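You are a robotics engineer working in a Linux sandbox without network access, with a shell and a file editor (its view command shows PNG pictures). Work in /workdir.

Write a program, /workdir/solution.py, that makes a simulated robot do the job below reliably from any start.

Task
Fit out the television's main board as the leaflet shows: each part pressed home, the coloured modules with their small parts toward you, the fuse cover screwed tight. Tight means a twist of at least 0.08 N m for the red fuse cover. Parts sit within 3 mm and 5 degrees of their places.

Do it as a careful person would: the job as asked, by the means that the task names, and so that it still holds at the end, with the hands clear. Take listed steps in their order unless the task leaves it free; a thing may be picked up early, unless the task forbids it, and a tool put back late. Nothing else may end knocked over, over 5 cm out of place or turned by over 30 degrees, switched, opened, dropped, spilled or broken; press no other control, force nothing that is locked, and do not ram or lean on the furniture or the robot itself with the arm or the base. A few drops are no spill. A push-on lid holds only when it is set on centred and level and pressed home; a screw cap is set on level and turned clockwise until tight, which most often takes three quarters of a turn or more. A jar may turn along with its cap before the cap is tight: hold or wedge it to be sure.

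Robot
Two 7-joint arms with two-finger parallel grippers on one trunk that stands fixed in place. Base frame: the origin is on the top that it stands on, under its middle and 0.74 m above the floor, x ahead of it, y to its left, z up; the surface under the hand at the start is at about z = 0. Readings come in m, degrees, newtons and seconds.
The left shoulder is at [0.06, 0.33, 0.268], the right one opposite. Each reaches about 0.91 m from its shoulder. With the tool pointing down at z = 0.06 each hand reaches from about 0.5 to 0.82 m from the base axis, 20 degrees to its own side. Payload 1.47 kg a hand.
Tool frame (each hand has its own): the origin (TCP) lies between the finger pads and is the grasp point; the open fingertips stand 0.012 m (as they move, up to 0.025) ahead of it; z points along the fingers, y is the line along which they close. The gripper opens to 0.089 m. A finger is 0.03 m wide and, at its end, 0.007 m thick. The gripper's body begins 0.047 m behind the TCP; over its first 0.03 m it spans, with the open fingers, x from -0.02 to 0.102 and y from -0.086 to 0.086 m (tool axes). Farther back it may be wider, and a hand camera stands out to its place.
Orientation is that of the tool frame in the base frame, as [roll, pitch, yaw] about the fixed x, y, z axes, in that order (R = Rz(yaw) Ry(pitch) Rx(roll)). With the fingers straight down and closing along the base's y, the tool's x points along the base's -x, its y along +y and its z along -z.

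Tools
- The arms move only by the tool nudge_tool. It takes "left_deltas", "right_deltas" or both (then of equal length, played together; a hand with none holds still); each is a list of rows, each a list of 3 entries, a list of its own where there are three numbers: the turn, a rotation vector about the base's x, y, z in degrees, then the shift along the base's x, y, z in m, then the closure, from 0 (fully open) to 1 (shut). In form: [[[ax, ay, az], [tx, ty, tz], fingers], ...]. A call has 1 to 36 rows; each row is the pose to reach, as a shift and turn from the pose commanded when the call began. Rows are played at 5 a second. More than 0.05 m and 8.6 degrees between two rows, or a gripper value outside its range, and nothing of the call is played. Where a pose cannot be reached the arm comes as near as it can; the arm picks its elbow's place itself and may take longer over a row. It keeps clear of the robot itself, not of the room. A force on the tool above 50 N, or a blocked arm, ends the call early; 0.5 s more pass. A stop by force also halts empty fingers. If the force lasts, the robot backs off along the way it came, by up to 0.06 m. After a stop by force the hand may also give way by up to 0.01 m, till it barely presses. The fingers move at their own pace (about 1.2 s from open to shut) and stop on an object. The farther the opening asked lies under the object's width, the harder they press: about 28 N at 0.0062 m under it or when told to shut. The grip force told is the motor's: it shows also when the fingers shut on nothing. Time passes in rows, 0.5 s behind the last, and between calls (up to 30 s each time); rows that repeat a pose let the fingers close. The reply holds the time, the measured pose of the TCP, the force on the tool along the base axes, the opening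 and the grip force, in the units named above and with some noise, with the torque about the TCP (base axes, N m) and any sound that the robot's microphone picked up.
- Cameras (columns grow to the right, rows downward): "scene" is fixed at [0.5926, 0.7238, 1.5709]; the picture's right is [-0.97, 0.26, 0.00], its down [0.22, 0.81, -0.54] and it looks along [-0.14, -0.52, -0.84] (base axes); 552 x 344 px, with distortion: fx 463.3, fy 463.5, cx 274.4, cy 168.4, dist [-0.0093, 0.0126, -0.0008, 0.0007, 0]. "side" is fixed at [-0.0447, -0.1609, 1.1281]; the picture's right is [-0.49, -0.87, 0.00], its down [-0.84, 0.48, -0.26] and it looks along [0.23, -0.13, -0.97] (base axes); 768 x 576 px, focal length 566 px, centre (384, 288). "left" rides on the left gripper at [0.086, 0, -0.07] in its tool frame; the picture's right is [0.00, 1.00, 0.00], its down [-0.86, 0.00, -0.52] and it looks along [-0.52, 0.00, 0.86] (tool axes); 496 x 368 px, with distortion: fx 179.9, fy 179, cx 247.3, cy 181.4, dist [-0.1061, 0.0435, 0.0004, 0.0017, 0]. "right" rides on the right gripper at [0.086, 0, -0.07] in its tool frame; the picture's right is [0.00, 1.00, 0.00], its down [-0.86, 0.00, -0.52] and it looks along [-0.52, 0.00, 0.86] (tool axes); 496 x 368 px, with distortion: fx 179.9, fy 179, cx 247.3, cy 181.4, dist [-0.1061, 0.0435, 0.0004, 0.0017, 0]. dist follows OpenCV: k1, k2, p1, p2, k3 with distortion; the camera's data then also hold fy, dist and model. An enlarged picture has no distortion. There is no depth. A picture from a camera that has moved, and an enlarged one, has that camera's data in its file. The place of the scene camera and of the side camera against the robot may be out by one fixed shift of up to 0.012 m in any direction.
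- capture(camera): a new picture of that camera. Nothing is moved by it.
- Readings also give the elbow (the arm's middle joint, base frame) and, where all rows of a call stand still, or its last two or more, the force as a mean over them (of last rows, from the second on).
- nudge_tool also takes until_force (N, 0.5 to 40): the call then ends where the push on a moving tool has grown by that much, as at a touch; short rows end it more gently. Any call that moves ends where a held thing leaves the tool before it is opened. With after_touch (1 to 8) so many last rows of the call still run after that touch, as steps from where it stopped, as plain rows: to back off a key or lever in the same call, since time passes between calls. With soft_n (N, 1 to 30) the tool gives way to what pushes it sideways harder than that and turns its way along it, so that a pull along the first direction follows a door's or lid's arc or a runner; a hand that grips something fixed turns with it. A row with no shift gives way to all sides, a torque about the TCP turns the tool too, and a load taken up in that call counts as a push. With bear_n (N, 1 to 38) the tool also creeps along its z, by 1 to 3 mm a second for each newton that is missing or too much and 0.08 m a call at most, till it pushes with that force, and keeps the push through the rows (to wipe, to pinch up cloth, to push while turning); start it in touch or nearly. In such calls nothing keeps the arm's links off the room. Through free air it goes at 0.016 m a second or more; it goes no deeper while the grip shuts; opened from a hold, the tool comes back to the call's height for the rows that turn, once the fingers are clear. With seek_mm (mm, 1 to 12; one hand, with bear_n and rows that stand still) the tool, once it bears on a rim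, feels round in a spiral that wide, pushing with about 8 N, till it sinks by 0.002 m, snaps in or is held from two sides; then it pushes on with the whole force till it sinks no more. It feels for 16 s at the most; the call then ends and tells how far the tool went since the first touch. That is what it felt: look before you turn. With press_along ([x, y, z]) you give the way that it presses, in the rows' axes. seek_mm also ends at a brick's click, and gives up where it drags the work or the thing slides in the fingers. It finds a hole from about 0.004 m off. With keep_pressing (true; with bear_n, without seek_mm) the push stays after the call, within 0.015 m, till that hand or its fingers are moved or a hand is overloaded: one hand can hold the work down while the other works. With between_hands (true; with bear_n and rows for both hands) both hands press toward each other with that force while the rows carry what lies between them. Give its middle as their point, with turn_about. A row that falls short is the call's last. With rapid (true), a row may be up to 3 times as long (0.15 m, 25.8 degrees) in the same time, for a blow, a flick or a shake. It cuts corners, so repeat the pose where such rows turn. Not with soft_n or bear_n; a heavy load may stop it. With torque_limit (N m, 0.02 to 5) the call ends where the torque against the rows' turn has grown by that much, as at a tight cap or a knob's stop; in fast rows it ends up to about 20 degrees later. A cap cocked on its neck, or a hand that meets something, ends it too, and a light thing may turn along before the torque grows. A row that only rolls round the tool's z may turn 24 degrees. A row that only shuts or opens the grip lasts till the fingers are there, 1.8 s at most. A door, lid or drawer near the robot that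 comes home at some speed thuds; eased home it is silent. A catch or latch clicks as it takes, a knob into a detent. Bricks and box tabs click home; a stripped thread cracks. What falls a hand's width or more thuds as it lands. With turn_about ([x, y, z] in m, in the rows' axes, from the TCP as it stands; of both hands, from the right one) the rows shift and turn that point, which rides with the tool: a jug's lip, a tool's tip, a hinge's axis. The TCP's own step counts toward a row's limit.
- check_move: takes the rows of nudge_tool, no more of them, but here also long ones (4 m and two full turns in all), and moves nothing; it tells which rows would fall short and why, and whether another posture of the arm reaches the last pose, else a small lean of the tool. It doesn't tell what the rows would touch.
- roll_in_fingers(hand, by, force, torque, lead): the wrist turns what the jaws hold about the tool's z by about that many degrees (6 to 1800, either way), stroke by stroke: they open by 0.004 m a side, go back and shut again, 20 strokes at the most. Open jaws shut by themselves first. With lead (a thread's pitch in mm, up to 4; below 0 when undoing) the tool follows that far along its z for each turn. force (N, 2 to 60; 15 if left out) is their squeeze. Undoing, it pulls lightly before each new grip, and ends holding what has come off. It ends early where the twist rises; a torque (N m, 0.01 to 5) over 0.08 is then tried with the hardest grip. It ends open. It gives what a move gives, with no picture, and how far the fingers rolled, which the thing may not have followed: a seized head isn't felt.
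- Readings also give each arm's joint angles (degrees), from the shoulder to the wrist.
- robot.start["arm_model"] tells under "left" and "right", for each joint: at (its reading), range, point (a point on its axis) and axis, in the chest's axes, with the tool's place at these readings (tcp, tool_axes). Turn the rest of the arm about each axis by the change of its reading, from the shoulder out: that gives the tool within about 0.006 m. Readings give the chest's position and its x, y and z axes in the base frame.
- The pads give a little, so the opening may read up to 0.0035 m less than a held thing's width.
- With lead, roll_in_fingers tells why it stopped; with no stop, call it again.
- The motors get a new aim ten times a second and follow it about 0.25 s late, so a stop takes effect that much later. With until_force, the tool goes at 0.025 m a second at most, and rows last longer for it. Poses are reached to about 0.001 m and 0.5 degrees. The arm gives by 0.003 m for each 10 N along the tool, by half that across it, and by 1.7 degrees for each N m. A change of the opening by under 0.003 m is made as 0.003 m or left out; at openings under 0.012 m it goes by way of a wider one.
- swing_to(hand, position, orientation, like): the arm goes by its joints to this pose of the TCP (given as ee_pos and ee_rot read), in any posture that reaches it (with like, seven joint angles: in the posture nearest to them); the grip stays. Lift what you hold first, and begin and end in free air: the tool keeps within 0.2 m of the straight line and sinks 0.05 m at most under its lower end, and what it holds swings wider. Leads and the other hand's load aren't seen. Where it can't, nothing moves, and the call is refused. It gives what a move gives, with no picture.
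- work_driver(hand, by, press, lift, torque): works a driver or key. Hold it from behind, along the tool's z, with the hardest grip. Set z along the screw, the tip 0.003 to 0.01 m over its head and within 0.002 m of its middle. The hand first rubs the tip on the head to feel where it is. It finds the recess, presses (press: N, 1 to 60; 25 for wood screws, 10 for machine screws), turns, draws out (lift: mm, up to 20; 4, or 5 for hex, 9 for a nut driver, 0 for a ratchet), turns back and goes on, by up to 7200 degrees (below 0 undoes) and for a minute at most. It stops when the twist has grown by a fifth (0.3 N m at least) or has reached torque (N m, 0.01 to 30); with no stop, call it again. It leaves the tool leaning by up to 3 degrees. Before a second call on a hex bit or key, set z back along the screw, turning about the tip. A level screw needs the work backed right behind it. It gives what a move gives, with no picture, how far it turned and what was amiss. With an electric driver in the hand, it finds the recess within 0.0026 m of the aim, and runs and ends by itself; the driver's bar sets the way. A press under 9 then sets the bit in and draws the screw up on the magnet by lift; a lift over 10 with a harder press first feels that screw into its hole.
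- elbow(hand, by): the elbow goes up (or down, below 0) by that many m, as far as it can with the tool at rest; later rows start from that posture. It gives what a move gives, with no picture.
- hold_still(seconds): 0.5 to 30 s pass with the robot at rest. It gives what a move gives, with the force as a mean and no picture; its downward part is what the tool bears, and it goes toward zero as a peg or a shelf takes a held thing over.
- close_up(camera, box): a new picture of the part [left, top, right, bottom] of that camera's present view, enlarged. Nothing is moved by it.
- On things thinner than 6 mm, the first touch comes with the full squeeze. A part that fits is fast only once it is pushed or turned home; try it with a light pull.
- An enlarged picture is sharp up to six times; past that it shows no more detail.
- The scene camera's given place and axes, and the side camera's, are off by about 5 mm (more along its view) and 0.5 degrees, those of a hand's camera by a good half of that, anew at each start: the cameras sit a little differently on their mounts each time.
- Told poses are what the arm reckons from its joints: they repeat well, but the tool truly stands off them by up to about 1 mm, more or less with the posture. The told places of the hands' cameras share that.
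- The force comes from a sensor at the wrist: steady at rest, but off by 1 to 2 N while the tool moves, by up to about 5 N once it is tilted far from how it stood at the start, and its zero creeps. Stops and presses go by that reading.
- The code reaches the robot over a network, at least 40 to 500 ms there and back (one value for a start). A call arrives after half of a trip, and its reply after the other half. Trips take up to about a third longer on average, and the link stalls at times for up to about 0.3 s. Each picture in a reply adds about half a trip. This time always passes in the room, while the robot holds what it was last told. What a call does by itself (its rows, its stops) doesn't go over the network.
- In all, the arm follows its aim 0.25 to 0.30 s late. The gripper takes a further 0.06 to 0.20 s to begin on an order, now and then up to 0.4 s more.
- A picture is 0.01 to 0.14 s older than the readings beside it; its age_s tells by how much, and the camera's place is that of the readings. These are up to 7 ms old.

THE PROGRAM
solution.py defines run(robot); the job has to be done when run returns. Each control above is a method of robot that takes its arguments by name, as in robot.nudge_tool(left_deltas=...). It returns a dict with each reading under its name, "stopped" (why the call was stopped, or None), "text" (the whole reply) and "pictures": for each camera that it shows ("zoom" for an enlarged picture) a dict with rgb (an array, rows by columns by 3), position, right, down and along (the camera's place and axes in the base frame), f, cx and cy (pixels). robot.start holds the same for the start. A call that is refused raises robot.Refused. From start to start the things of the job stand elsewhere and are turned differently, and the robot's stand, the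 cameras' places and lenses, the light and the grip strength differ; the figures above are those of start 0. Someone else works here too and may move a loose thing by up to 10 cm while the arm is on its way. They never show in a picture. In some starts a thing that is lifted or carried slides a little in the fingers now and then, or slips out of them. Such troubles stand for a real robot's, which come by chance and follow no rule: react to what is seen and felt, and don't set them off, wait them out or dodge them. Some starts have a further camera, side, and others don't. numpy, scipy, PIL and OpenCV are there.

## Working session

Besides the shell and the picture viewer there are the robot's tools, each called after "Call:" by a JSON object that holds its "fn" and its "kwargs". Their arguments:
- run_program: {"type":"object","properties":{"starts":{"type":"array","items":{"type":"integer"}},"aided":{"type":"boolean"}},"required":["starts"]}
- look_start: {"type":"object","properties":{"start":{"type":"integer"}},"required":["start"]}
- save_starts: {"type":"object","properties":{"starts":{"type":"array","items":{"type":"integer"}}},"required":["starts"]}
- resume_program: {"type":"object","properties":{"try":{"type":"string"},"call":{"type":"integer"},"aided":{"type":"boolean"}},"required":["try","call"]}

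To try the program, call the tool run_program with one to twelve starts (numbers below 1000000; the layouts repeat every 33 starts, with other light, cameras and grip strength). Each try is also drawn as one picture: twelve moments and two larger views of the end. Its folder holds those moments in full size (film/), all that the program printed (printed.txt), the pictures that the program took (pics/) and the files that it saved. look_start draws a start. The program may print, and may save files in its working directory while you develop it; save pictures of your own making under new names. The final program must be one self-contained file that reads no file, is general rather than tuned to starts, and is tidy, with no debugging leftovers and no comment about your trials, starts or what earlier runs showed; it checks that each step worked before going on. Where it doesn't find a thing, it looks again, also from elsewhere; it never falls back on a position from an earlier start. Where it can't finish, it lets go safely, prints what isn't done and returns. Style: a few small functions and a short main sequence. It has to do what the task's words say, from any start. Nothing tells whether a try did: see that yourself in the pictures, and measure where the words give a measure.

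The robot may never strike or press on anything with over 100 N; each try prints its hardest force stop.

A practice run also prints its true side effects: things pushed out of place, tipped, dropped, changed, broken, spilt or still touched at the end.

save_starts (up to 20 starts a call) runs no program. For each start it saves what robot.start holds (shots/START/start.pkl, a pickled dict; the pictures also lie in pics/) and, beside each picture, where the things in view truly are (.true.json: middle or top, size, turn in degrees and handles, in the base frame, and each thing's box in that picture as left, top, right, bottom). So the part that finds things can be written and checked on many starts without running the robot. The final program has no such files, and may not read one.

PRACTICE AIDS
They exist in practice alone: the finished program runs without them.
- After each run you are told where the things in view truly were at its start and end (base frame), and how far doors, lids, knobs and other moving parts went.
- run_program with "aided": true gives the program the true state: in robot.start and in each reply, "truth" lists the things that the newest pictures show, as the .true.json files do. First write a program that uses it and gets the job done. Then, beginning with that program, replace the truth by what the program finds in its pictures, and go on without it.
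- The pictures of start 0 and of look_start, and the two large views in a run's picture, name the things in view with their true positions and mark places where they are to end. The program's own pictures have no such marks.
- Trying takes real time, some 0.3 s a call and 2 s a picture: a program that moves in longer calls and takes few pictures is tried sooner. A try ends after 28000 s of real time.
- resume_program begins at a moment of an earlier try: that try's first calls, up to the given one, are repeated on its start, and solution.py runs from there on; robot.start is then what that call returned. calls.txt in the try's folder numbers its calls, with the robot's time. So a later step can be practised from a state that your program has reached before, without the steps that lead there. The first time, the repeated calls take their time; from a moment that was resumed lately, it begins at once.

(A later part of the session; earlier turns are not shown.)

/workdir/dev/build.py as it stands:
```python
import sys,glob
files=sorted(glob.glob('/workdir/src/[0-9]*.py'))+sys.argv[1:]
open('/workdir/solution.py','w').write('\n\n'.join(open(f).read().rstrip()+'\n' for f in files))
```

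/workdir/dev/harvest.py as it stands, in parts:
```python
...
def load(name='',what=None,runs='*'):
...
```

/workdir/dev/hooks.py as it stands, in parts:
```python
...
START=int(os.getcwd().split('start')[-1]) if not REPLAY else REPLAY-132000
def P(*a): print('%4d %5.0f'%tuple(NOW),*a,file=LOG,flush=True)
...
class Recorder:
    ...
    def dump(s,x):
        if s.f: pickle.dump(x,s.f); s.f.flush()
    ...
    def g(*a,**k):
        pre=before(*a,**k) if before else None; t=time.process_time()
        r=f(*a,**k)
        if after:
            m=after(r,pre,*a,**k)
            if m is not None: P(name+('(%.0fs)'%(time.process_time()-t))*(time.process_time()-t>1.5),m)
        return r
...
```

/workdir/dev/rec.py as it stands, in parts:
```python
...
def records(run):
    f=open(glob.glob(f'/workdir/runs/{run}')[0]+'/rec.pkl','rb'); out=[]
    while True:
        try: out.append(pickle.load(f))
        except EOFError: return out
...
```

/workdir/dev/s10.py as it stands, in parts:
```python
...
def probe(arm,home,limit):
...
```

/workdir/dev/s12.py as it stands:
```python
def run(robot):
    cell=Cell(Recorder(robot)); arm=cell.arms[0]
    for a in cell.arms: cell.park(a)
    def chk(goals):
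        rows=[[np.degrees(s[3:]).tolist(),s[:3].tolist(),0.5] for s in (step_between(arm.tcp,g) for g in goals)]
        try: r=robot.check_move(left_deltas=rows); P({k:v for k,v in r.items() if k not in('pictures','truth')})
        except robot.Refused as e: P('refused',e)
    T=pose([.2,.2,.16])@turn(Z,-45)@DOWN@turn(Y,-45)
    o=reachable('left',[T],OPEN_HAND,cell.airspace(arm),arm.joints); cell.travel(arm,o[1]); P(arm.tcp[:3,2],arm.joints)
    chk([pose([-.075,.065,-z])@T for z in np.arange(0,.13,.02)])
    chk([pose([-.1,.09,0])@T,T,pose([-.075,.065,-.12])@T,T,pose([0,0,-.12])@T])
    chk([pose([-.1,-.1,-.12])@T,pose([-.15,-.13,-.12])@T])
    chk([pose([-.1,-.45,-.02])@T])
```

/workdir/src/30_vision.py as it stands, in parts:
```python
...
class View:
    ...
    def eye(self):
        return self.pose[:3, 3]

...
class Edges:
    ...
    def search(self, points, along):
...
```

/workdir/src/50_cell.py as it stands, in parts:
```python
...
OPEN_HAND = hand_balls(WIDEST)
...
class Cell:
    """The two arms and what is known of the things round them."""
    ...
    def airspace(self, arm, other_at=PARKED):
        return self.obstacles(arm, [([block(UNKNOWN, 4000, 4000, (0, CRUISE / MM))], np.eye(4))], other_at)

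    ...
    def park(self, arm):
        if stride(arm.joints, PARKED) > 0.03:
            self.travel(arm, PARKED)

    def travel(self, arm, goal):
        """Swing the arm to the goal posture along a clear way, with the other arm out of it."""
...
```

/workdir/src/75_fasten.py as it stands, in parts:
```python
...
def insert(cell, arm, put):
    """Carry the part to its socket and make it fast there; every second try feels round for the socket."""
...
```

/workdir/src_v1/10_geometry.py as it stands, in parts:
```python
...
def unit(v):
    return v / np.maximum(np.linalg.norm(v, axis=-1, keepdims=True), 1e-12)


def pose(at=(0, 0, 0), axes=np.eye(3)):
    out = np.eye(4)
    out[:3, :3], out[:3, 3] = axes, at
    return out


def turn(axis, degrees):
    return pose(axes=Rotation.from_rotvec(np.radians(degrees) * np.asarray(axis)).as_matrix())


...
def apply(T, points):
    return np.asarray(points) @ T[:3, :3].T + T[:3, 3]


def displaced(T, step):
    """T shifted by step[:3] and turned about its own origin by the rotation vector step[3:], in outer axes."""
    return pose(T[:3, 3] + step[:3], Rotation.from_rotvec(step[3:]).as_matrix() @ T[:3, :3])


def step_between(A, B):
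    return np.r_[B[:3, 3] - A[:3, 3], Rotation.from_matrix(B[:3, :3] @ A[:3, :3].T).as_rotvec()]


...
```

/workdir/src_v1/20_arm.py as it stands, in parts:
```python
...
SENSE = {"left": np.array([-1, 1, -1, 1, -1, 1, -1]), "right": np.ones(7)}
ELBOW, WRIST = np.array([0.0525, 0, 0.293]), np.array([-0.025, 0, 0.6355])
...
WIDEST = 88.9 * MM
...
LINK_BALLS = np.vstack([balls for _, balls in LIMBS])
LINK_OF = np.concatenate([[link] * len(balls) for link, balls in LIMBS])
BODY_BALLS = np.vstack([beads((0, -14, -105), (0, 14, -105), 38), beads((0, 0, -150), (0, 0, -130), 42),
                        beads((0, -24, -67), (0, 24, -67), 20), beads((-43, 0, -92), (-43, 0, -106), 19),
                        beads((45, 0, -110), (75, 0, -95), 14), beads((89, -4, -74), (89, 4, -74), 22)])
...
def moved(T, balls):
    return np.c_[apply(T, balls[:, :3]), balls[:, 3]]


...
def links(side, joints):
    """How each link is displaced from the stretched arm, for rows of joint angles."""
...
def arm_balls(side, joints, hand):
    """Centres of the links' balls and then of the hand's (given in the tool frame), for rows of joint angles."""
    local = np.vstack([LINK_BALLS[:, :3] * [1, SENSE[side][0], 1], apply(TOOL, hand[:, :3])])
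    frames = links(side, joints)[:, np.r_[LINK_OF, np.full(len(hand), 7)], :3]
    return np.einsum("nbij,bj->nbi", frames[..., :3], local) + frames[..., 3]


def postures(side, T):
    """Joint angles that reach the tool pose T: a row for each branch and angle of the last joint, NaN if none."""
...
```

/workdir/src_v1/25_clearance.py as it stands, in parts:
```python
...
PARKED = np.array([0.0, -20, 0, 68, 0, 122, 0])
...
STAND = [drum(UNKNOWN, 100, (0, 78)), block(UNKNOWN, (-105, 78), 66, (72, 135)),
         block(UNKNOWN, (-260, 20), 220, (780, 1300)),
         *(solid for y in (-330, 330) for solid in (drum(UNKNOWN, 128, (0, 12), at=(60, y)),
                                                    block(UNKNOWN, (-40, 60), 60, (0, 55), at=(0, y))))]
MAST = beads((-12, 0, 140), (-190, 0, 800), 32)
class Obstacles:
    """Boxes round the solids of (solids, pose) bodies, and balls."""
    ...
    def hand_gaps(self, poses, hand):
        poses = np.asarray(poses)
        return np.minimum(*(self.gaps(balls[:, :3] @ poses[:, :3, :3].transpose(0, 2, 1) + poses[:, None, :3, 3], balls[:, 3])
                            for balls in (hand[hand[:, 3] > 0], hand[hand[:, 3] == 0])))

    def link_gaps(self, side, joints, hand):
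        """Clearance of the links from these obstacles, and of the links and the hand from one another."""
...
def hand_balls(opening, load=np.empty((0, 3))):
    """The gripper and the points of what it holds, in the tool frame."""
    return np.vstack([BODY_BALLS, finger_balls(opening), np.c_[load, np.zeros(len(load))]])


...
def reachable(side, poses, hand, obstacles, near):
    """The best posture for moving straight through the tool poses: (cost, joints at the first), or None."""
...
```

Call:
{"fn": "run_program", "kwargs": {"starts": [0]}}

```text
start 0: the program crashed; ended at 7 s after 2 calls; force stops 0; side effects: none; picture: runs/018_start0/film.png
truly, at the start (base frame, m): long fuse middle [0.237, -0.675, 0.022], turned -90.0 degrees; copper shield can middle [0.037, -0.096, 0.027], turned 6.0 degrees; copper shield can middle [0.466, -0.112, 0.027], turned -21.0 degrees; red plug-in module middle [0.297, -0.008, 0.032], turned -90.0 degrees; yellow plug-in module middle [0.237, 0.078, 0.032], turned -90.0 degrees; blue plug-in module middle [0.357, 0.078, 0.032], turned -90.0 degrees; green plug-in module middle [0.357, -0.008, 0.032], turned -90.0 degrees; white plug-in module middle [0.297, 0.078, 0.032], turned -90.0 degrees; tuner module middle [0.44, 0.119, 0.009], turned 94.0 degrees; orange relay middle [0.094, -0.433, 0.009], turned 73.0 degrees; orange relay middle [0.556, -0.543, 0.009], turned 178.0 degrees; flyback transformer middle [0.528, -0.655, 0.016], turned -70.0 degrees; power transformer middle [0.116, -0.67, 0.018], turned -19.0 degrees; smoothing capacitor middle [0.325, -0.511, 0.012], turned -81.0 degrees; smoothing capacitor middle [0.464, -0.471, 0.012], turned 134.0 degrees; heat sink middle [0.456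, -0.244, 0.009], turned 50.0 degrees
truly, at the end (base frame, m): copper shield can middle [0.037, -0.096, 0.027], turned 6.0 degrees; copper shield can middle [0.466, -0.112, 0.027], turned -21.0 degrees; red plug-in module middle [0.297, -0.008, 0.032], turned -90.0 degrees; yellow plug-in module middle [0.237, 0.078, 0.032], turned -90.0 degrees; blue plug-in module middle [0.357, 0.078, 0.032], turned -90.0 degrees; green plug-in module middle [0.357, -0.008, 0.032], turned -90.0 degrees; white plug-in module middle [0.297, 0.078, 0.032], turned -90.0 degrees; tuner module middle [0.44, 0.119, 0.009], turned 94.0 degrees; orange relay middle [0.094, -0.433, 0.009], turned 73.0 degrees; orange relay middle [0.556, -0.543, 0.009], turned 178.0 degrees; flyback transformer middle [0.528, -0.655, 0.016], turned -70.0 degrees; power transformer middle [0.116, -0.67, 0.018], turned -19.0 degrees; smoothing capacitor middle [0.325, -0.511, 0.012], turned -81.0 degrees; smoothing capacitor middle [0.464, -0.471, 0.012], turned 134.0 degrees; heat sink middle [0.456, -0.244, 0.009], turned 50.0 degrees; heat sink middle [0.455, -0.362, 0.009], turned 158.0 degrees
Traceback (most recent call last):
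  File "solution.py", line 1829, in run
    o=reachable('left',[T],OPEN_HAND,cell.airspace(arm),arm.joints); cell.travel(arm,o[1]); P(arm.tcp[:3,2],arm.joints)
                                                                                     ~^^^
TypeError: 'NoneType' object is not subscriptable
```

```bash
cd /workdir && export OMP_NUM_THREADS=1 && sed -i 's/T=pose(\[.2,.2,.16\])@turn(Z,-45)@DOWN@turn(Y,-45)/T=pose([.2,.2,.16])@turn(Z,-35)@turn(Y,45)@turn(X,180)/' dev/s12.py && python3 - <<'EOF'
import sys; sys.path.insert(0,'dev')
from core import *
T=pose([.2,.2,.16])@turn(Z,-35)@turn(Y,45)@turn(X,180); print(T)
print(reachable('left',[T],OPEN_HAND,Obstacles([(STAND,np.eye(4))],MAST),PARKED))
EOF
python3 dev/build.py dev/hooks.py dev/s12.py
```

```text
[[ 0.58 -0.57 -0.58  0.2 ]
 [-0.41 -0.82  0.41  0.2 ]
 [-0.71  0.   -0.71  0.16]
 [ 0.    0.    0.    1.  ]]
(np.float64(0.3801516825608455), array([-15.65,  -9.39, -23.03, 141.67,  -5.  ,  92.09,   0.  ]))
```

Call:
{"fn": "run_program", "kwargs": {"starts": [0], "aided": true}}

```text
start 0: the program ran to its end; ended at 10 s after 8 calls; force stops 0; side effects: none; picture: runs/019_start0/film.png
truly, at the start (base frame, m): long fuse middle [0.237, -0.675, 0.022], turned -90.0 degrees; copper shield can middle [0.037, -0.096, 0.027], turned 6.0 degrees; copper shield can middle [0.466, -0.112, 0.027], turned -21.0 degrees; red plug-in module middle [0.297, -0.008, 0.032], turned -90.0 degrees; yellow plug-in module middle [0.237, 0.078, 0.032], turned -90.0 degrees; blue plug-in module middle [0.357, 0.078, 0.032], turned -90.0 degrees; green plug-in module middle [0.357, -0.008, 0.032], turned -90.0 degrees; white plug-in module middle [0.297, 0.078, 0.032], turned -90.0 degrees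; tuner module middle [0.44, 0.119, 0.009], turned 94.0 degrees; orange relay middle [0.094, -0.433, 0.009], turned 73.0 degrees; orange relay middle [0.556, -0.543, 0.009], turned 178.0 degrees; flyback transformer middle [0.528, -0.655, 0.016], turned -70.0 degrees; power transformer middle [0.116, -0.67, 0.018], turned -19.0 degrees; smoothing capacitor middle [0.325, -0.511, 0.012], turned -81.0 degrees; smoothing capacitor middle [0.464, -0.471, 0.012], turned 134.0 degrees; heat sink middle [0.456, -0.244, 0.009], turned 50.0 degrees
truly, at the end (base frame, m): copper shield can middle [0.037, -0.096, 0.027], turned 6.0 degrees; copper shield can middle [0.466, -0.112, 0.027], turned -21.0 degrees; red plug-in module middle [0.297, -0.008, 0.032], turned -90.0 degrees; yellow plug-in module middle [0.237, 0.078, 0.032], turned -90.0 degrees; blue plug-in module middle [0.357, 0.078, 0.032], turned -90.0 degrees; green plug-in module middle [0.357, -0.008, 0.032], turned -90.0 degrees; white plug-in module middle [0.297, 0.078, 0.032], turned -90.0 degrees; tuner module middle [0.44, 0.119, 0.009], turned 94.0 degrees; orange relay middle [0.094, -0.433, 0.009], turned 73.0 degrees; orange relay middle [0.556, -0.543, 0.009], turned 178.0 degrees; flyback transformer middle [0.528, -0.655, 0.016], turned -70.0 degrees; power transformer middle [0.116, -0.67, 0.018], turned -19.0 degrees; smoothing capacitor middle [0.325, -0.511, 0.012], turned -81.0 degrees; smoothing capacitor middle [0.464, -0.471, 0.012], turned 134.0 degrees; heat sink middle [0.456, -0.244, 0.009], turned 50.0 degrees; heat sink middle [0.455, -0.362, 0.009], turned 158.0 degrees
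```

```bash
cd /workdir && cat runs/019_start0/log.txt | cut -c1-1800
```

```text
   4    10 [-0.6  0.4 -0.7] [-17.4  -9.1 -21.4 141.6  -4.9  92.1  -0.4]
   4    10 {'stopped': None, 'text': "left hand would fall short: row 5, 6, 7 (row 5: the arm would meet the robot's body; short by 0.014 m and 0.0 degrees; no clear posture reaches the last pose from here; it does with the tool turned by [9.0, -6.0, -11.0] degrees about the base axes)", 'left hand would fall short': "row 5, 6, 7 (row 5: the arm would meet the robot's body; short by 0.014 m and 0.0 degrees; no clear posture reaches the last pose from here; it does with the tool turned by [9.0, -6.0, -11.0] degrees about the base axes)"}
   4    10 {'stopped': None, 'text': "left hand would fall short: row 1, 3 (row 1: the arm would meet the robot's body; short by 0.028 m and 0.0 degrees; another posture of the arm reaches the last pose)", 'left hand would fall short': "row 1, 3 (row 1: the arm would meet the robot's body; short by 0.028 m and 0.0 degrees; another posture of the arm reaches the last pose)"}
   4    10 {'stopped': None, 'text': "left hand would fall short: row 2 (row 2: the arm would meet the robot's body; short by 0.029 m and 0.0 degrees; no clear posture reaches the last pose from here)", 'left hand would fall short': "row 2 (row 2: the arm would meet the robot's body; short by 0.029 m and 0.0 degrees; no clear posture reaches the last pose from here)"}
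   4    10 {'stopped': None, 'text': 'left hand would fall short: row 1 (row 1: the arm would meet the other arm; short by 0.068 m and 0.0 degrees; no clear posture reaches the last pose from here)', 'left hand would fall short': 'row 1 (row 1: the arm would meet the other arm; short by 0.068 m and 0.0 degrees; no clear posture reaches the last pose from here)'}
```

```bash
cd /workdir && cat > dev/s12.py <<'EOF'
def run(robot):
    cell=Cell(Recorder(robot)); out=[]; rng=np.random.default_rng(START)
    for a in cell.arms: cell.park(a)
    arm=cell.arms[START%2]; sg=1 if arm.side=='left' else -1
    def tool(c,h,r,z,lean,roll): return pose(c)@turn(Z,h)@pose([r,0,z])@turn(Y,lean)@turn(X,180)@turn(Z,roll)
    for n in range(70):
        which=rng.choice(3,p=[.45,.4,.15]); c=np.array([[.06,.33*sg,0],[0,0,0],[.06,-.33*sg,0]][which])
        h=sg*rng.uniform(*[(-110,110),(-100,110),(-10,110)][which]); roll=rng.choice([0,180,90,-90],p=[.35,.35,.15,.15])+rng.normal()*15
        T=tool(c,h,.2,.17,25,roll); air=cell.airspace(arm)
        if air.hand_gaps([T],OPEN_HAND)[0]<.025 or T[0,3]<-.02: continue
        o=reachable(arm.side,[T],OPEN_HAND,air,arm.joints)
        if not o or air.link_gaps(arm.side,o[1][None],OPEN_HAND)[0]<.025: continue
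        try: cell.travel(arm,o[1])
        except Setback: continue
        for k in range(12):
            z=rng.choice([.015,.025,.04,.06,.1,.15]); lean=rng.uniform(-5,70 if abs(np.sin(np.radians(roll)))<.5 else 25); op=rng.choice([.025,.04,.06,.085]); yaw=rng.normal()*20
            goals=[tool(c,h,r,z,lean,roll) for r in .19-.004*np.arange(35)]
            goals=[displaced(g,np.r_[0,0,0,0,0,np.radians(yaw)]) for g in goals]
            rows=[[np.degrees(s[3:]).tolist(),s[:3].tolist(),1-op/WIDEST] for s in (step_between(arm.tcp,g) for g in goals)]
            try: r=robot.check_move(**{arm.side+'_deltas':rows}); out.append((arm.side,which,arm.joints,op,np.array(goals),r['text']))
            except robot.Refused as e: P('refused',e)
        pickle.dump(out,open('probe.pkl','wb'))
EOF
python3 dev/build.py dev/hooks.py dev/s12.py
```

```text
(no output)
```

Call:
{"fn": "run_program", "kwargs": {"starts": [2,1], "aided": true}}

```text
start 2: the program ran to its end; ended at 371 s after 672 calls; force stops 0; side effects: none; picture: runs/020_start2/film.png
truly, at the start (base frame, m): long fuse middle [0.287, -0.325, 0.022], turned -90.0 degrees; copper shield can middle [0.5, 0.511, 0.027], turned 97.0 degrees; copper shield can middle [0.131, 0.475, 0.027], turned -122.0 degrees; red plug-in module middle [0.347, 0.342, 0.032], turned -90.0 degrees; yellow plug-in module middle [0.287, 0.428, 0.032], turned -90.0 degrees; blue plug-in module middle [0.407, 0.428, 0.032], turned -90.0 degrees; green plug-in module middle [0.407, 0.342, 0.032], turned -90.0 degrees; white plug-in module middle [0.347, 0.428, 0.032], turned -90.0 degrees; tuner module middle [0.406, 0.272, 0.012], turned -86.0 degrees; orange relay middle [0.131, -0.213, 0.009],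 turned 38.0 degrees; orange relay middle [0.666, -0.209, 0.009], turned 136.0 degrees; flyback transformer middle [0.353, -0.177, 0.022], turned -105.0 degrees; power transformer middle [0.399, -0.428, 0.018], turned -68.0 degrees; smoothing capacitor middle [0.505, -0.127, 0.012], turned 19.0 degrees; smoothing capacitor middle [0.422, -0.245, 0.013], turned 131.0 degrees; heat sink middle [0.483, -0.049, 0.009], turned 165.0 degrees
truly, at the end (base frame, m): long fuse middle [0.287, -0.325, 0.022], turned -90.0 degrees; copper shield can middle [0.5, 0.511, 0.027], turned 97.0 degrees; copper shield can middle [0.131, 0.475, 0.027], turned -122.0 degrees; red plug-in module middle [0.347, 0.342, 0.032], turned -90.0 degrees; yellow plug-in module middle [0.287, 0.428, 0.032], turned -90.0 degrees; blue plug-in module middle [0.407, 0.428, 0.032], turned -90.0 degrees; green plug-in module middle [0.407, 0.342, 0.032], turned -90.0 degrees; white plug-in module middle [0.347, 0.428, 0.032], turned -90.0 degrees; tuner module middle [0.406, 0.272, 0.012], turned -86.0 degrees; orange relay middle [0.131, -0.213, 0.009], turned 38.0 degrees; orange relay middle [0.666, -0.209, 0.009], turned 136.0 degrees; flyback transformer middle [0.353, -0.177, 0.022], turned -105.0 degrees; power transformer middle [0.399, -0.428, 0.018], turned -68.0 degrees; smoothing capacitor middle [0.505, -0.127, 0.012], turned 19.0 degrees; smoothing capacitor middle [0.422, -0.245, 0.013], turned 131.0 degrees; heat sink middle [0.483, -0.049, 0.009], turned 165.0 degrees

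start 1: the program ran to its end; ended at 318 s after 576 calls; force stops 0; side effects: none; picture: runs/020_start1/film.png
truly, at the start (base frame, m): long fuse middle [0.287, -0.525, 0.022], turned -90.0 degrees; copper shield can middle [0.508, -0.008, 0.027], turned -175.0 degrees; copper shield can middle [0.422, 0.305, 0.027], turned 103.0 degrees; red plug-in module middle [0.347, 0.142, 0.032], turned -90.0 degrees; yellow plug-in module middle [0.287, 0.228, 0.032], turned -90.0 degrees; blue plug-in module middle [0.407, 0.228, 0.032], turned -90.0 degrees; green plug-in module middle [0.407, 0.142, 0.032], turned -90.0 degrees; white plug-in module middle [0.347, 0.228, 0.032], turned -90.0 degrees; tuner module middle [0.521, 0.165, 0.009], turned 40.0 degrees; orange relay middle [0.229, -0.278, 0.009], turned 101.0 degrees; orange relay middle [0.52, -0.463, 0.009], turned -133.0 degrees; flyback transformer middle [0.525, -0.389, 0.016], turned -82.0 degrees; power transformer middle [0.678, -0.437, 0.018], turned 46.0 degrees; smoothing capacitor middle [0.294, -0.601, 0.012], turned -118.0 degrees; smoothing capacitor middle [0.535, -0.221, 0.012], turned 78.0 degrees; heat sink middle [0.207, -0.333, 0.009], turned 10.0 degrees
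truly, at the end (base frame, m): copper shield can middle [0.508, -0.008, 0.027], turned -175.0 degrees; copper shield can middle [0.422, 0.305, 0.027], turned 103.0 degrees; red plug-in module middle [0.347, 0.142, 0.032], turned -90.0 degrees; yellow plug-in module middle [0.287, 0.228, 0.032], turned -90.0 degrees; blue plug-in module middle [0.407, 0.228, 0.032], turned -90.0 degrees; green plug-in module middle [0.407, 0.142, 0.032], turned -90.0 degrees; white plug-in module middle [0.347, 0.228, 0.032], turned -90.0 degrees; tuner module middle [0.521, 0.165, 0.009], turned 40.0 degrees; orange relay middle [0.229, -0.278, 0.009], turned 101.0 degrees; orange relay middle [0.52, -0.463, 0.009], turned -133.0 degrees; flyback transformer middle [0.525, -0.389, 0.016], turned -82.0 degrees; power transformer middle [0.678, -0.437, 0.018], turned 46.0 degrees; smoothing capacitor middle [0.294, -0.601, 0.012], turned -118.0 degrees; smoothing capacitor middle [0.535, -0.221, 0.012], turned 78.0 degrees; heat sink middle [0.207, -0.333, 0.009], turned 10.0 degrees; heat sink middle [0.535, -0.124, 0.009], turned -162.0 degrees
```

```bash
cd /workdir && export OMP_NUM_THREADS=1 && cat > dev/t24.py <<'EOF'
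from core import *
import re,collections
D=[d for f in glob.glob('runs/020*/probe.pkl') for d in pickle.load(open(f,'rb'))]
print(len(D),collections.Counter((d[1],(re.search(r'row \d+: ([^;]*)',d[5]) or [0,d[5][:40]])[1]) for d in D))
pts=[]
for side,which,q,op,goals,text in D:
    m=re.search(r'\(row (\d+): ([^;]*); short by ([\d.]+) m',text)
    if not m or 'meet' not in m[2] or int(m[1])<3: continue
    k=int(m[1])-1; T=goals[k].copy(); T[:3,3]+=unit(goals[0][:3,3]-goals[k][:3,3])*float(m[3]); pts.append((side,which,op,T,m[2],float(m[3])))
pickle.dump(pts,open('dev/bound.pkl','wb'))
import matplotlib; 
EOF
sed -i '$d' dev/t24.py; cat >> dev/t24.py <<'EOF'
im=np.full((900,1800,3),255,np.uint8)
for side,which,op,T,why,short in pts:
    sg=1 if side=='left' else -1; c=np.array([[.06,.33*sg,0],[0,0,0],[.06,-.33*sg,0]][which]); h=moved(T,hand_balls(op)); r=np.linalg.norm(h[:,:2]-c[:2],axis=1)-h[:,3]
    i=r.argmin(); kind=0 if h[i,3]==0 else 1 if i in (len(BODY_BALLS)-1,len(BODY_BALLS)-2) else 2
    cv2.circle(im,(int(which*600+r[i]*3500),int(880-h[i,2]*3000)),3,[(0,0,255),(0,160,0),(255,0,0)][kind],-1)
for w in range(3):
    for r in range(0,170,20): cv2.line(im,(int(w*600+r*3.5),0),(int(w*600+r*3.5),900),(200,200,200)); cv2.putText(im,str(r),(int(w*600+r*3.5),12),0,.4,(0,0,0))
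for z in range(0,300,20): cv2.line(im,(0,880-3*z),(1800,880-3*z),(200,200,200)); cv2.putText(im,str(z),(0,880-3*z),0,.4,(0,0,0))
cv2.imwrite('dev/m.png',im); print(len(pts),np.percentile([p[5] for p in pts],[5,50,95]))
EOF
python3 dev/t24.py; cat /tmp/harvest.log | cut -c1-80
```

```text
1116 Counter({(0, "the arm would meet the robot's body"): 644, (1, "the arm would meet the robot's body"): 161, (1, 'every row is in reach'): 113, (2, "the arm would meet the robot's body"): 81, (0, 'joint 2, 4 at its end (1 is at the shoulder)'): 51, (2, 'the arm would meet the other arm'): 31, (0, 'joint 4 at its end (1 is at the shoulder)'): 14, (0, 'joint 4, 7 at its end (1 is at the shoulder)'): 9, (2, 'the arm is stretched'): 8, (0, 'every row is in reach'): 1, (0, 'joint 2, 4, 7 at its end (1 is at the shoulder)'): 1, (1, 'the arm would meet the other arm'): 1, (1, 'joint 2, 4 at its end (1 is at the shoulder)'): 1})
906 [0.   0.01 0.01]
Stopped: there is no relay where one seemed to be. Not fitted: relay, fuse, fuse
017_start0
017_start1
017_start3
Stopped: there is no white module where one seemed to be. Not fitted: white modu
017_start2
Stopped: the left hand met something: None. Not fitted: capacitor, tuner, relay,
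017_start5
017_start4
```

View /workdir/dev/m.png

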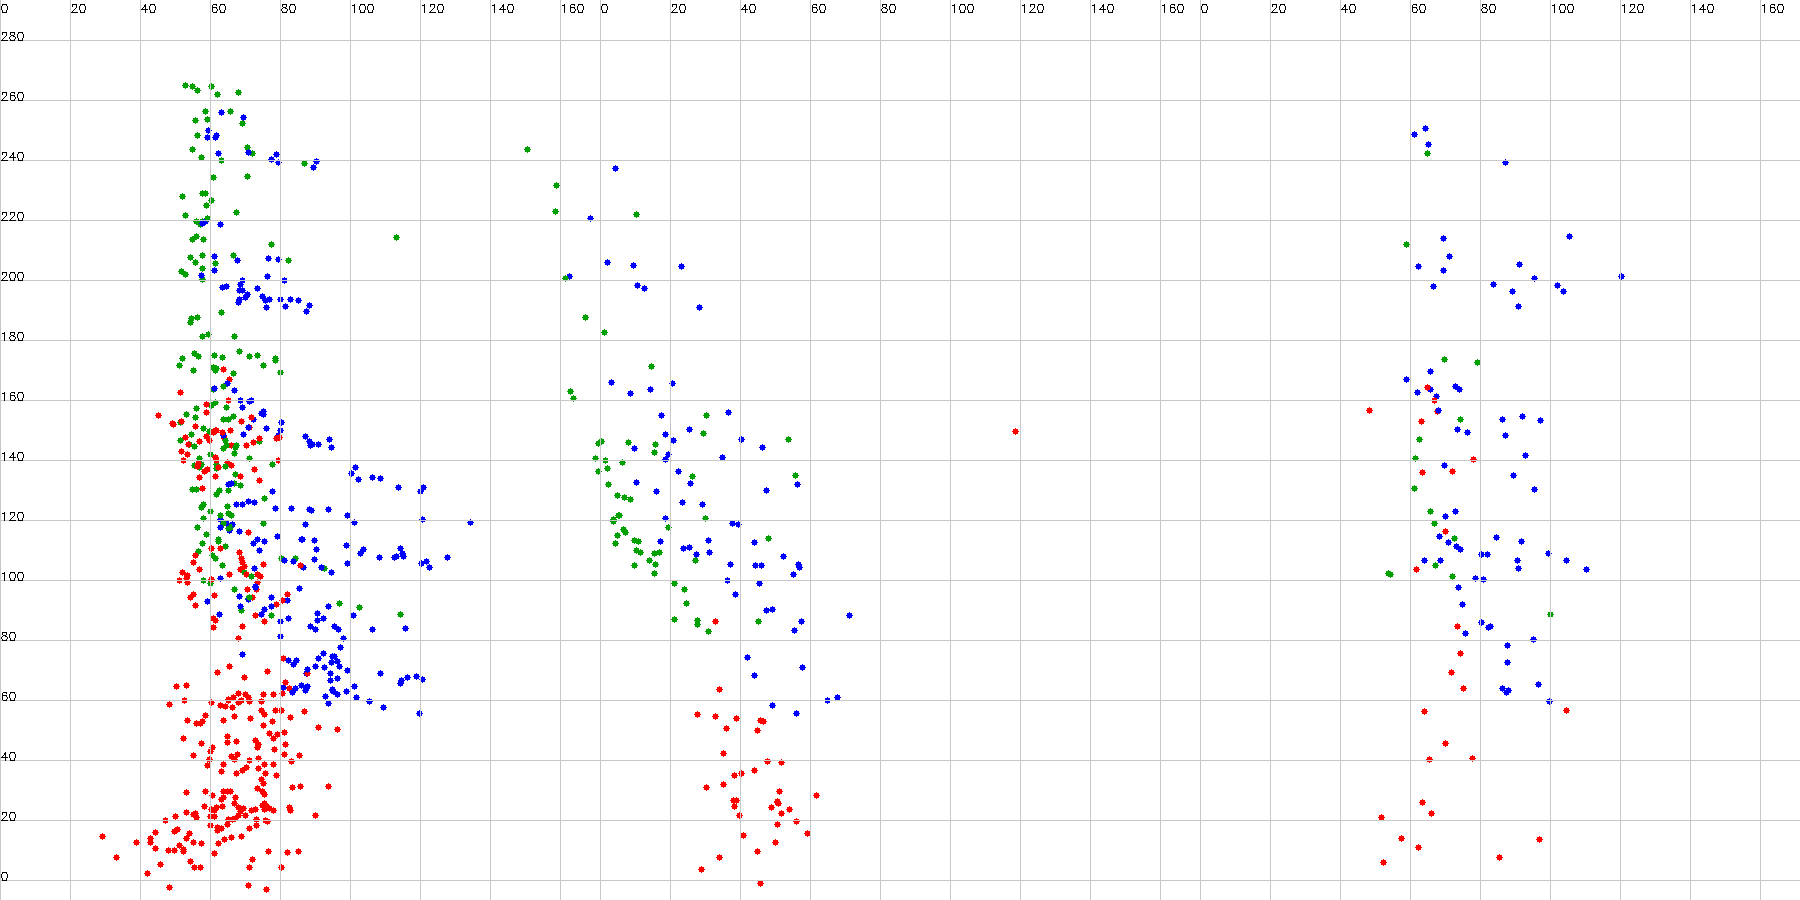

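```bash
cd /workdir && export OMP_NUM_THREADS=1 && cat > dev/t25.py <<'EOF'
from core import *
pts=pickle.load(open('dev/bound.pkl','rb'))
def data(ws):
    P=[p for p in pts if p[1] in ws and 'body' in p[4]]
    T=np.array([p[3] for p in P]); 
    for t,p in zip(T,P):
        sg=1 if p[0]=='left' else -1; t[:3,3]-=np.array([[.06,.33*sg,0],[0,0,0],[.06,-.33*sg,0]][p[1]])
    T[:,:3,3]*=1e3; return T,np.array([p[2] for p in P])*1e3
T,op=data([0,2]); print(len(T))
def seg(T,a,b,n=12): 
    L=np.linspace(a,b,n); return np.einsum('nij,kj->nki',T[:,:3,:3],L)+T[:,None,:3,3]
def dist(p,z0,z1,cx=0): return np.sqrt((p[...,0]-cx)**2+p[...,1]**2+np.maximum(z0-p[...,2],0)**2+np.maximum(p[...,2]-z1,0)**2).min(1)
def parts(x,T):
    z0,z1,cx=x[:3]; out=[]
    for c in x[3:].reshape(-1,7): out.append(np.minimum(dist(seg(T,c[:3],c[3:6]),z0,z1,cx),dist(seg(T,c[:3]*[1,-1,1],c[3:6]*[1,-1,1]),z0,z1,cx))-c[6])
    return np.array(out)
rng=np.random.default_rng(0)
for init in ([[0,0,-10,0,0,-150,100]],[[0,0,-10,0,0,-150,100],[80,0,-80,80,0,-100,80]],[[0,0,-40,0,0,-150,100],[80,0,-80,80,0,-100,80],[0,30,0,0,40,-50,80]]):
    best=None
    for t in range(6):
        x0=np.r_[50,260,0,np.ravel(init)]+rng.normal(size=3+7*len(init))*8*(t>0)
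        r=least_squares(lambda x:np.r_[parts(x,T).min(0),(x-x0)*.02],x0,loss='soft_l1',f_scale=2,max_nfev=100)
        if best is None or r.cost<best.cost: best=r
    e=parts(best.x,T); print(best.x[:3].round(),best.x[3:].reshape(-1,7).round(),np.percentile(e.min(0),[1,5,25,50,75,95,99]).round(1),np.bincount(e.argmin(0)),'op corr',np.polyfit(op,e.min(0),1))
EOF
python3 dev/t25.py
```

```text
713
[ 57. 156.   5.] [[  13.  -12.  -68.  -21.   45. -192.  140.]] [-24.8 -18.4  -6.7  -0.1   7.9  19.5  32.1] [713] op corr [ 0.01 -0.28]
[ 50. 240.   7.] [[   1.  -45.  -13.  -81.   78. -283.   96.]
 [  95.   -6.  -83.   88.   -6.  -97.   78.]] [-14.8 -10.3  -4.5  -0.    4.8  15.6  37.1] [576 137] op corr [-0.01  1.21]
[ 42. 225.   7.] [[ -12.    9. -238.    8.   -0. -194.  163.]
 [  90.    9.  -67.  103.   -8.  -90.   72.]
 [  -0.   47.    4.    0.   92. -213.   85.]] [-22.7 -10.5  -3.7   0.    4.    9.2  14.7] [ 99 142 472] op corr [-0.    0.02]
```

```bash
cd /workdir && export OMP_NUM_THREADS=1 && cat > dev/t25.py <<'EOF'
from core import *
import re
D=[d for f in glob.glob('runs/020*/probe.pkl') for d in pickle.load(open(f,'rb'))]
rows=[]
for side,which,q,op,goals,text in D:
    m=re.search(r'\(row (\d+): ([^;]*); short by ([\d.]+) m',text)
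    if not m or 'body' not in m[2] or int(m[1])<3 or which==1: continue
    k=int(m[1])-1; T=goals[k].copy(); T[:3,3]+=unit(goals[0][:3,3]-goals[k][:3,3])*float(m[3])
    sg=1 if side=='left' else -1; c=np.array([[.06,.33*sg,0],[0,0,0],[.06,-.33*sg,0]][which])
    Q=postures(side,T); Q=Q[~np.isnan(Q[:,0])]
    if not len(Q): continue
    qq=Q[np.abs(Q-q).sum(1).argmin()]; L=arm_balls(side,qq[None],np.empty((0,4)))[0]
    f=LINK_OF>=4; lg=(np.hypot(np.linalg.norm(L[f,:2]-c[:2],axis=1),np.maximum(L[f,2]-.27,0))-LINK_BALLS[f,3]).min()
    h=moved(T,OPEN_HAND); r=np.hypot(np.linalg.norm(h[:,:2]-c[:2],axis=1),np.maximum(.0-h[:,2],0))-h[:,3]; i=r.argmin()
    rows.append((r[i]*1e3,h[i,2]*1e3,lg*1e3,*OPEN_HAND[i]*1e3,np.degrees(np.arctan2(sg*(h[i,1]-c[1]),h[i,0]-c[0])),float(m[3])*1e3,which))
A=np.array(rows); pickle.dump(A,open('dev/bound2.pkl','wb'))
im=np.full((900,1800,3),255,np.uint8)
for a in A:
    col=(0,0,255) if a[6]==0 else (0,160,0) if a[3]>80 else (255,0,0)
    cv2.circle(im,(int(a[0]*3.5),int(880-a[1]*3)),3,col,-1); cv2.circle(im,(int(600+a[0]*3.5),int(880-a[2]*3)),3,col,-1); cv2.circle(im,(int(1200+a[0]*3.5),int(450-a[7]*3)),3,col,-1)
for w in range(3):
    for r in range(0,170,20): cv2.line(im,(int(w*600+r*3.5),0),(int(w*600+r*3.5),900),(200,200,200)); cv2.putText(im,str(r),(int(w*600+r*3.5),12),0,.4,(0,0,0))
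for z in range(0,300,20): cv2.line(im,(0,880-3*z),(1800,880-3*z),(200,200,200)); cv2.putText(im,str(z),(0,880-3*z),0,.4,(0,0,0))
cv2.imwrite('dev/m.png',cv2.resize(im,None,fx=.7,fy=.7,interpolation=cv2.INTER_AREA))
EOF
python3 dev/t25.py
```

```text
(no output)
```

View /workdir/dev/m.png

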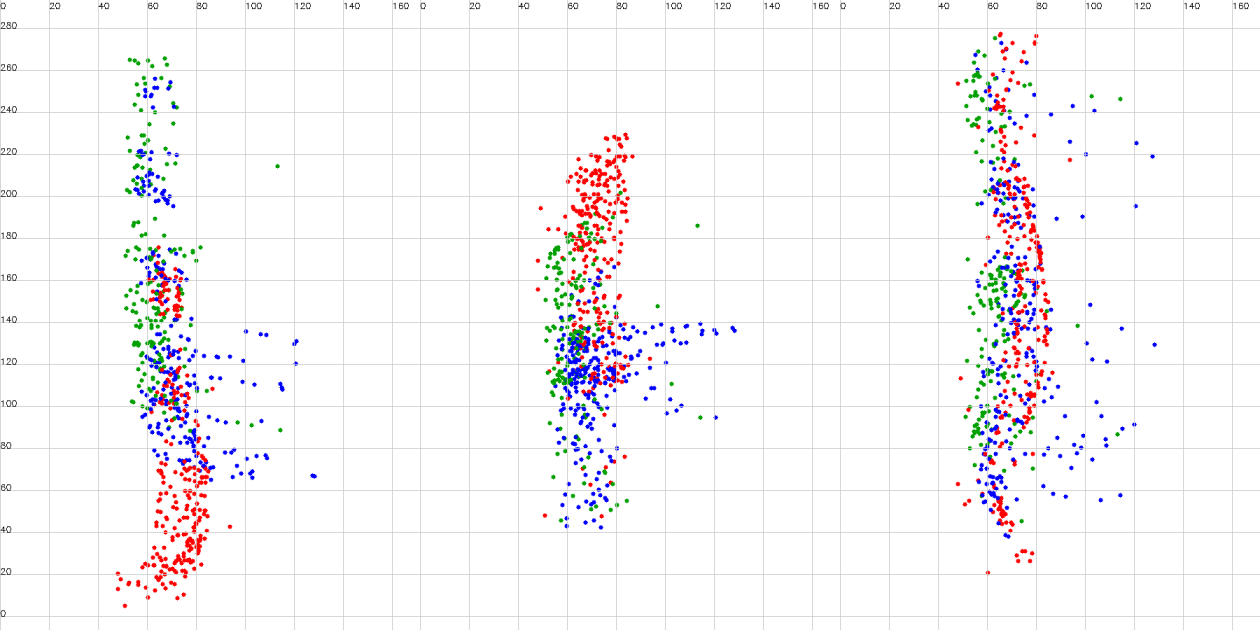

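```bash
cd /workdir && export OMP_NUM_THREADS=1 && cat > dev/t25.py <<'EOF'
from core import *
import re
D=[d for f in glob.glob('runs/020*/probe.pkl') for d in pickle.load(open(f,'rb'))]
Ts=[];Q4=[]
for side,which,q,op,goals,text in D:
    m=re.search(r'\(row (\d+): ([^;]*); short by ([\d.]+) m',text)
    if not m or 'body' not in m[2] or int(m[1])<3 or which==1: continue
    k=int(m[1])-1; T=goals[k].copy(); T[:3,3]+=unit(goals[0][:3,3]-goals[k][:3,3])*.002
    sg=1 if side=='left' else -1; c=np.array([[.06,.33*sg,0],[0,0,0],[.06,-.33*sg,0]][which])
    Q=postures(side,T); Q=Q[~np.isnan(Q[:,0])]
    if not len(Q): continue
    Q4.append(Q[np.abs(Q-q).sum(1).argmin()]); T[:3,3]-=c; T[:3,3]*=1e3; Ts.append(T)
Ts=np.array(Ts); Q4=np.array(Q4)
def fit(H,name):
    P=np.einsum('nij,kj->nki',Ts[:,:3,:3],H[:,:3]*1e3)+Ts[:,None,:3,3]; R=H[:,3]*1e3
    def gaps(x):
        out=[]
        for a,b,z0,z1,r in x.reshape(-1,5):
            t=np.clip(((P[...,0]-a)*(b-a)+(P[...,2]-z0)*(z1-z0))/((b-a)**2+(z1-z0)**2),0,1)
            out.append(np.sqrt((P[...,0]-a-t*(b-a))**2+P[...,1]**2+(P[...,2]-z0-t*(z1-z0))**2)-r-R)
        return np.min(out,0)
    x0=np.array([12,8,50,140,65,0,0,150,270,55.])
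    r=least_squares(lambda x:np.r_[gaps(x).min(1),(x-x0)*.05],x0,loss='soft_l1',f_scale=2,max_nfev=60); g=gaps(r.x); e=g.min(1); i=g.argmin(1)
    print(name,r.x.round(),'cost %.0f'%r.cost,np.percentile(e,[1,5,25,50,75,90,95,99]).round(1))
    for lab,m in (('tips',R[i]==0),('cam',H[i,0]>.08),('rest',(R[i]>0)&(H[i,0]<=.08))): print('    ',lab,m.sum(),np.percentile(e[m],[5,50,75,95]).round(1))
    print('    outliers q4',np.percentile(Q4[e>12,3],[0,10,50,100]).round(),(e>12).sum(),'others',np.percentile(Q4[e<6,3],[50,90,100]).round())
fit(OPEN_HAND,'open')
mid=OPEN_HAND[OPEN_HAND[:,3]==0]
fit(np.vstack([OPEN_HAND,mid[::2]*[1,0,1,1],mid[::2]*[1,.5,1,1]]),'hull')
fit(np.vstack([OPEN_HAND,hand_balls(0.0),hand_balls(.045)]),'all openings')
EOF
python3 dev/t25.py
```

```text
open [ 16.  -1.  54. 139.  65.  -1.   1. 150. 270.  57.] cost 6174 [-13.4  -9.8  -3.1  -0.1   2.9   9.7  19.6  43.1]
     tips 337 [-4.7  0.8  2.7  9.2]
     cam 161 [-12.6  -4.1  -0.5   9. ]
     rest 215 [-7.9  0.6  7.4 37.7]
    outliers q4 [150. 156. 166. 177.] 54 others [166. 177. 177.]
hull [ 15. -20.  66.  64.  66.   6.  -4. 147. 270.  58.] cost 6101 [-12.2  -8.2  -3.2  -0.1   3.7   8.2  19.2  46.2]
     tips 382 [-10.1  -0.2   3.    7.2]
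     cam 146 [-8.1 -2.3  1.  10.2]
     rest 185 [-5.1  1.5  9.8 43. ]
    outliers q4 [151. 158. 166. 177.] 52 others [166. 177. 177.]
all openings [ 15. -22.  67.  62.  65.   6.  -4. 164. 270.  58.] cost 7546 [-20.4 -14.6  -3.4  -0.1   3.8   9.4  20.2  47.1]
     tips 384 [-18.2  -0.7   2.7   8.1]
     cam 140 [-6.8 -0.3  3.   9.9]
     rest 189 [-4.5  1.7 10.5 44.5]
    outliers q4 [156. 158. 166. 177.] 51 others [166. 177. 177.]
```

```bash
cd /workdir && export OMP_NUM_THREADS=1 && cat > dev/t26.py <<'EOF'
from core import *
from rec import *
rows=[]
for run in [r[5:] for a in sys.argv[1:] for r in sorted(glob.glob(f'runs/{a}*'))]:
    R=records(run); last=R[0][2]
    for k,(nm,kw,r) in enumerate(R):
        if nm=='swing_to' and not isinstance(r,str) and not r['stopped']:
            side=kw['hand']; a=np.array(last[side+'_joint angles'])*SENSE[side]; b=np.array(kw['like'])*SENSE[side]; c=np.array(r[side+'_joint angles'])*SENSE[side]
            B=arm_balls(side,np.array([b,c]),np.empty((0,4))); d=np.linalg.norm(B[0]-B[1],axis=1).max()
            el=[apply(links(side,q[None])[0,3],ELBOW)*[1,SENSE[side][0],1] for q in (b,c)]
            rows.append((d,run[4:],k,a,b,c,el,np.round(kw['position'],2)))
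        if not isinstance(r,str) and 'left_joint angles' in r: last=r
d=np.array([r[0] for r in rows]); print(len(d),np.percentile(d*1e3,[50,90,99,99.5]))
np.set_printoptions(precision=2)
for r in sorted(rows,key=lambda r:-r[0])[:22]: print('%.0f'%(r[0]*1e3),*r[1:3],r[3].round().astype(int),r[4].round().astype(int),r[5].round().astype(int),*r[6],r[7])
B=np.array([r[4] for r in rows])
for lo,hi in ((-120,-75),(-75,-65),(-65,-55),(-55,-40),(-40,0),(0,90)): m=(B[:,1]>lo)&(B[:,1]<=hi); print(lo,hi,m.sum(),np.percentile(d[m]*1e3,[50,90,100]))
EOF
python3 dev/t26.py 017 020 | cut -c1-200
```

```text
2409 [ 2.65  9.73 24.09 32.13]
474 start5 913 [-120  -51  -18  120   31  142  -54] [ -96 -100  -64  111   31  134  -88] [ 40 -22  99 106 -31 151  91] [ 0.04 -0.63  0.24] [-0.06 -0.29  0.54] [-0.07  0.48  0.45]
267 start5 912 [-30 -52   9 140  16  98  74] [-63 -76 -27 126  23 116  -6] [-120  -51  -18  120   31  142  -54] [-0.09 -0.56  0.38] [ 0.15 -0.51  0.49] [0.09 0.27 0.49]
217 start5 874 [-17 -48  26 131  -2  81  59] [-38 -69   6 108 -11  80 -38] [ 14 -61  12 104 -50 103  -7] [-0.14 -0.49  0.42] [-0.17 -0.29  0.45] [0.18 0.24 0.69]
182 start1 1708 [ 58 -40  66 153  13  77 132] [ 70 -80  62 137 -28 114  70] [ 90 -48  59 133 -34 132  98] [-0.08 -0.58  0.34] [ 0.01 -0.53  0.49] [ 0.   -0.24  0.44]
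127 start2 708 [  1 -20   0  68   0 122   0] [-60 -59  17  96 -31 133 -50] [-28 -50  18  92 -37 148 -24] [-0.04 -0.13  0.46] [-0.1  -0.23  0.5 ] [ 0.04 -0.37  0.59]
84 start1 1700 [ 21 -75   4 120  35 105  71] [ 34 -73  30 123  16 110  92] [ 50 -65  29 124   9 106 106] [-0.18 -0.46  0.4 ] [-0.12 -0.5   0.43] [ 0.02 -0.14  0.42]
69 start5 1170 [-46 -51  11 146 -11  85  40] [-95 -73 -24 137 -30  90 -77] [-108  -68  -22  138  -22   85  -86] [ 0.06 -0.6   0.4 ] [ 0.12 -0.58  0.42] [-0.16  0.2   0.4 ]
56 start2 719 [-97 -66 -17 123 -15 128 -83] [-97 -67 -21 124 -15 124 -84] [-109  -63  -19  124  -13  122  -94] [ 0.07 -0.08  0.43] [ 0.12 -0.1   0.44] [-0.07 -0.36  0.41]
37 start2 720 [-109  -63  -19  124  -13  122  -94] [-97 -68 -26 125 -15 120 -85] [-104  -65  -25  125  -14  119  -91] [ 0.07 -0.07  0.42] [ 0.1  -0.09  0.43] [-0.09 -0.37  0.4 ]
33 start4 568 [  0 -20   0  68   0 122   0] [ 12 -90  23 135  32 131 124] [ 18 -88  24 136  31 128 130] [-0.23 -0.37  0.32] [-0.22 -0.4   0.33] [-0.01 -0.17  0.34]
33 start5 999 [-85 -57   6 145  20 103 -92] [-109  -65   67  158   26  105  -52] [-106  -59   65  158   24  103  -47] [ 0.19 -0.56  0.41] [ 0.17 -0.55  0.44] [0.12 0.26 0.15]
32 start5 940 [ -69  -51  -48  170   21   56 -147] [-109  -66   68  158   27  106  -52] [-106  -60   65  158   24  103  -47] [ 0.19 -0.56  0.41] [ 0.17 -0.55  0.43] [0.13 0.26 0.15]
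32 start3 961 [-22 -44 -42 139 -48  83 -44] [  17  -96  -71  158 -104   96 -100] [  15  -90  -71  158 -102   91  -99] [-0.21 -0.46  0.25] [-0.21 -0.46  0.29] [ 0.21 -0.69  0.14]
32 start4 1355 [ 12  55  96 109 -55 134 -43] [ 29  95 111 125 -98 136 -32] [ 27  89 108 125 -94 130 -31] [ 0.29 -0.14  0.26] [ 0.3  -0.15  0.29] [0.1  0.1  0.14]
30 start1 203 [  82  -68  -66  146 -117   55  -50] [  71  -75  -79  146 -117   91  -80] [  70  -69  -80  146 -115   86  -78] [ 0.02 -0.61  0.35] [ 0.02 -0.6   0.38] [ 0.48 -0.57  0.15]
29 start4 192 [-51 -46  48 139  42  94  17] [-94 -99  66 152 101 126  64] [-92 -94  67 152  98 121  63] [ 0.13 -0.04  0.24] [ 0.12 -0.04  0.27] [ 0.42 -0.25  0.15]
28 start1 202 [  66  -73  -90  151 -113   38   46] [  84  -73  -67  146 -118   59  -52] [  82  -68  -66  146 -117   55  -50] [ 0.08 -0.61  0.37] [ 0.07 -0.6   0.4 ] [ 0.57 -0.31  0.3 ]
27 start4 201 [-92 -94  67 152  98 120  63] [-81 -70  45 139  71 128  54] [-77 -66  45 139  69 123  56] [ 0.06 -0.06  0.4 ] [ 0.04 -0.07  0.42] [ 0.35 -0.18  0.29]
26 start1 359 [ 49 -62 -62 145 -16  94 -50] [ 72 -53 -73 147 -29 104  36] [ 70 -48 -72 147 -27 102  32] [ 0.04 -0.56  0.46] [ 0.04 -0.54  0.48] [ 0.21 -0.36  0.15]
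26 start2 725 [ -97  -78  -22  136  -17  118 -123] [-103  -79  -18  138  -17  113 -135] [ -98  -80  -19  138  -18  114 -131] [ 0.11 -0.05  0.37] [ 0.08 -0.05  0.37] [-0.07 -0.38  0.36]
25 start0 1240 [-38 -48  -9 105  -9 118 -75] [ -81  -76  -16  142  -17  113 -152] [ -76  -78  -18  142  -19  114 -148] [ 0.   -0.6   0.39] [-0.02 -0.59  0.38] [-0.03  0.23  0.34]
25 start5 969 [-81 -83 -18 165  18  82 -82] [-106  -67   68  158   27  107  -48] [-104  -63   66  158   26  104  -44] [ 0.18 -0.57  0.4 ] [ 0.17 -0.56  0.42] [0.13 0.27 0.15]
-120 -75 39 [ 16.22  32.25 474.12]
-75 -65 66 [ 10.4   27.55 216.86]
-65 -55 95 [  5.31  18.82 127.08]
-55 -40 246 [ 3.88 11.83 26.24]
-40 0 1221 [ 2.28  6.32 22.95]
0 90 741 [ 2.61  9.03 23.12]
```

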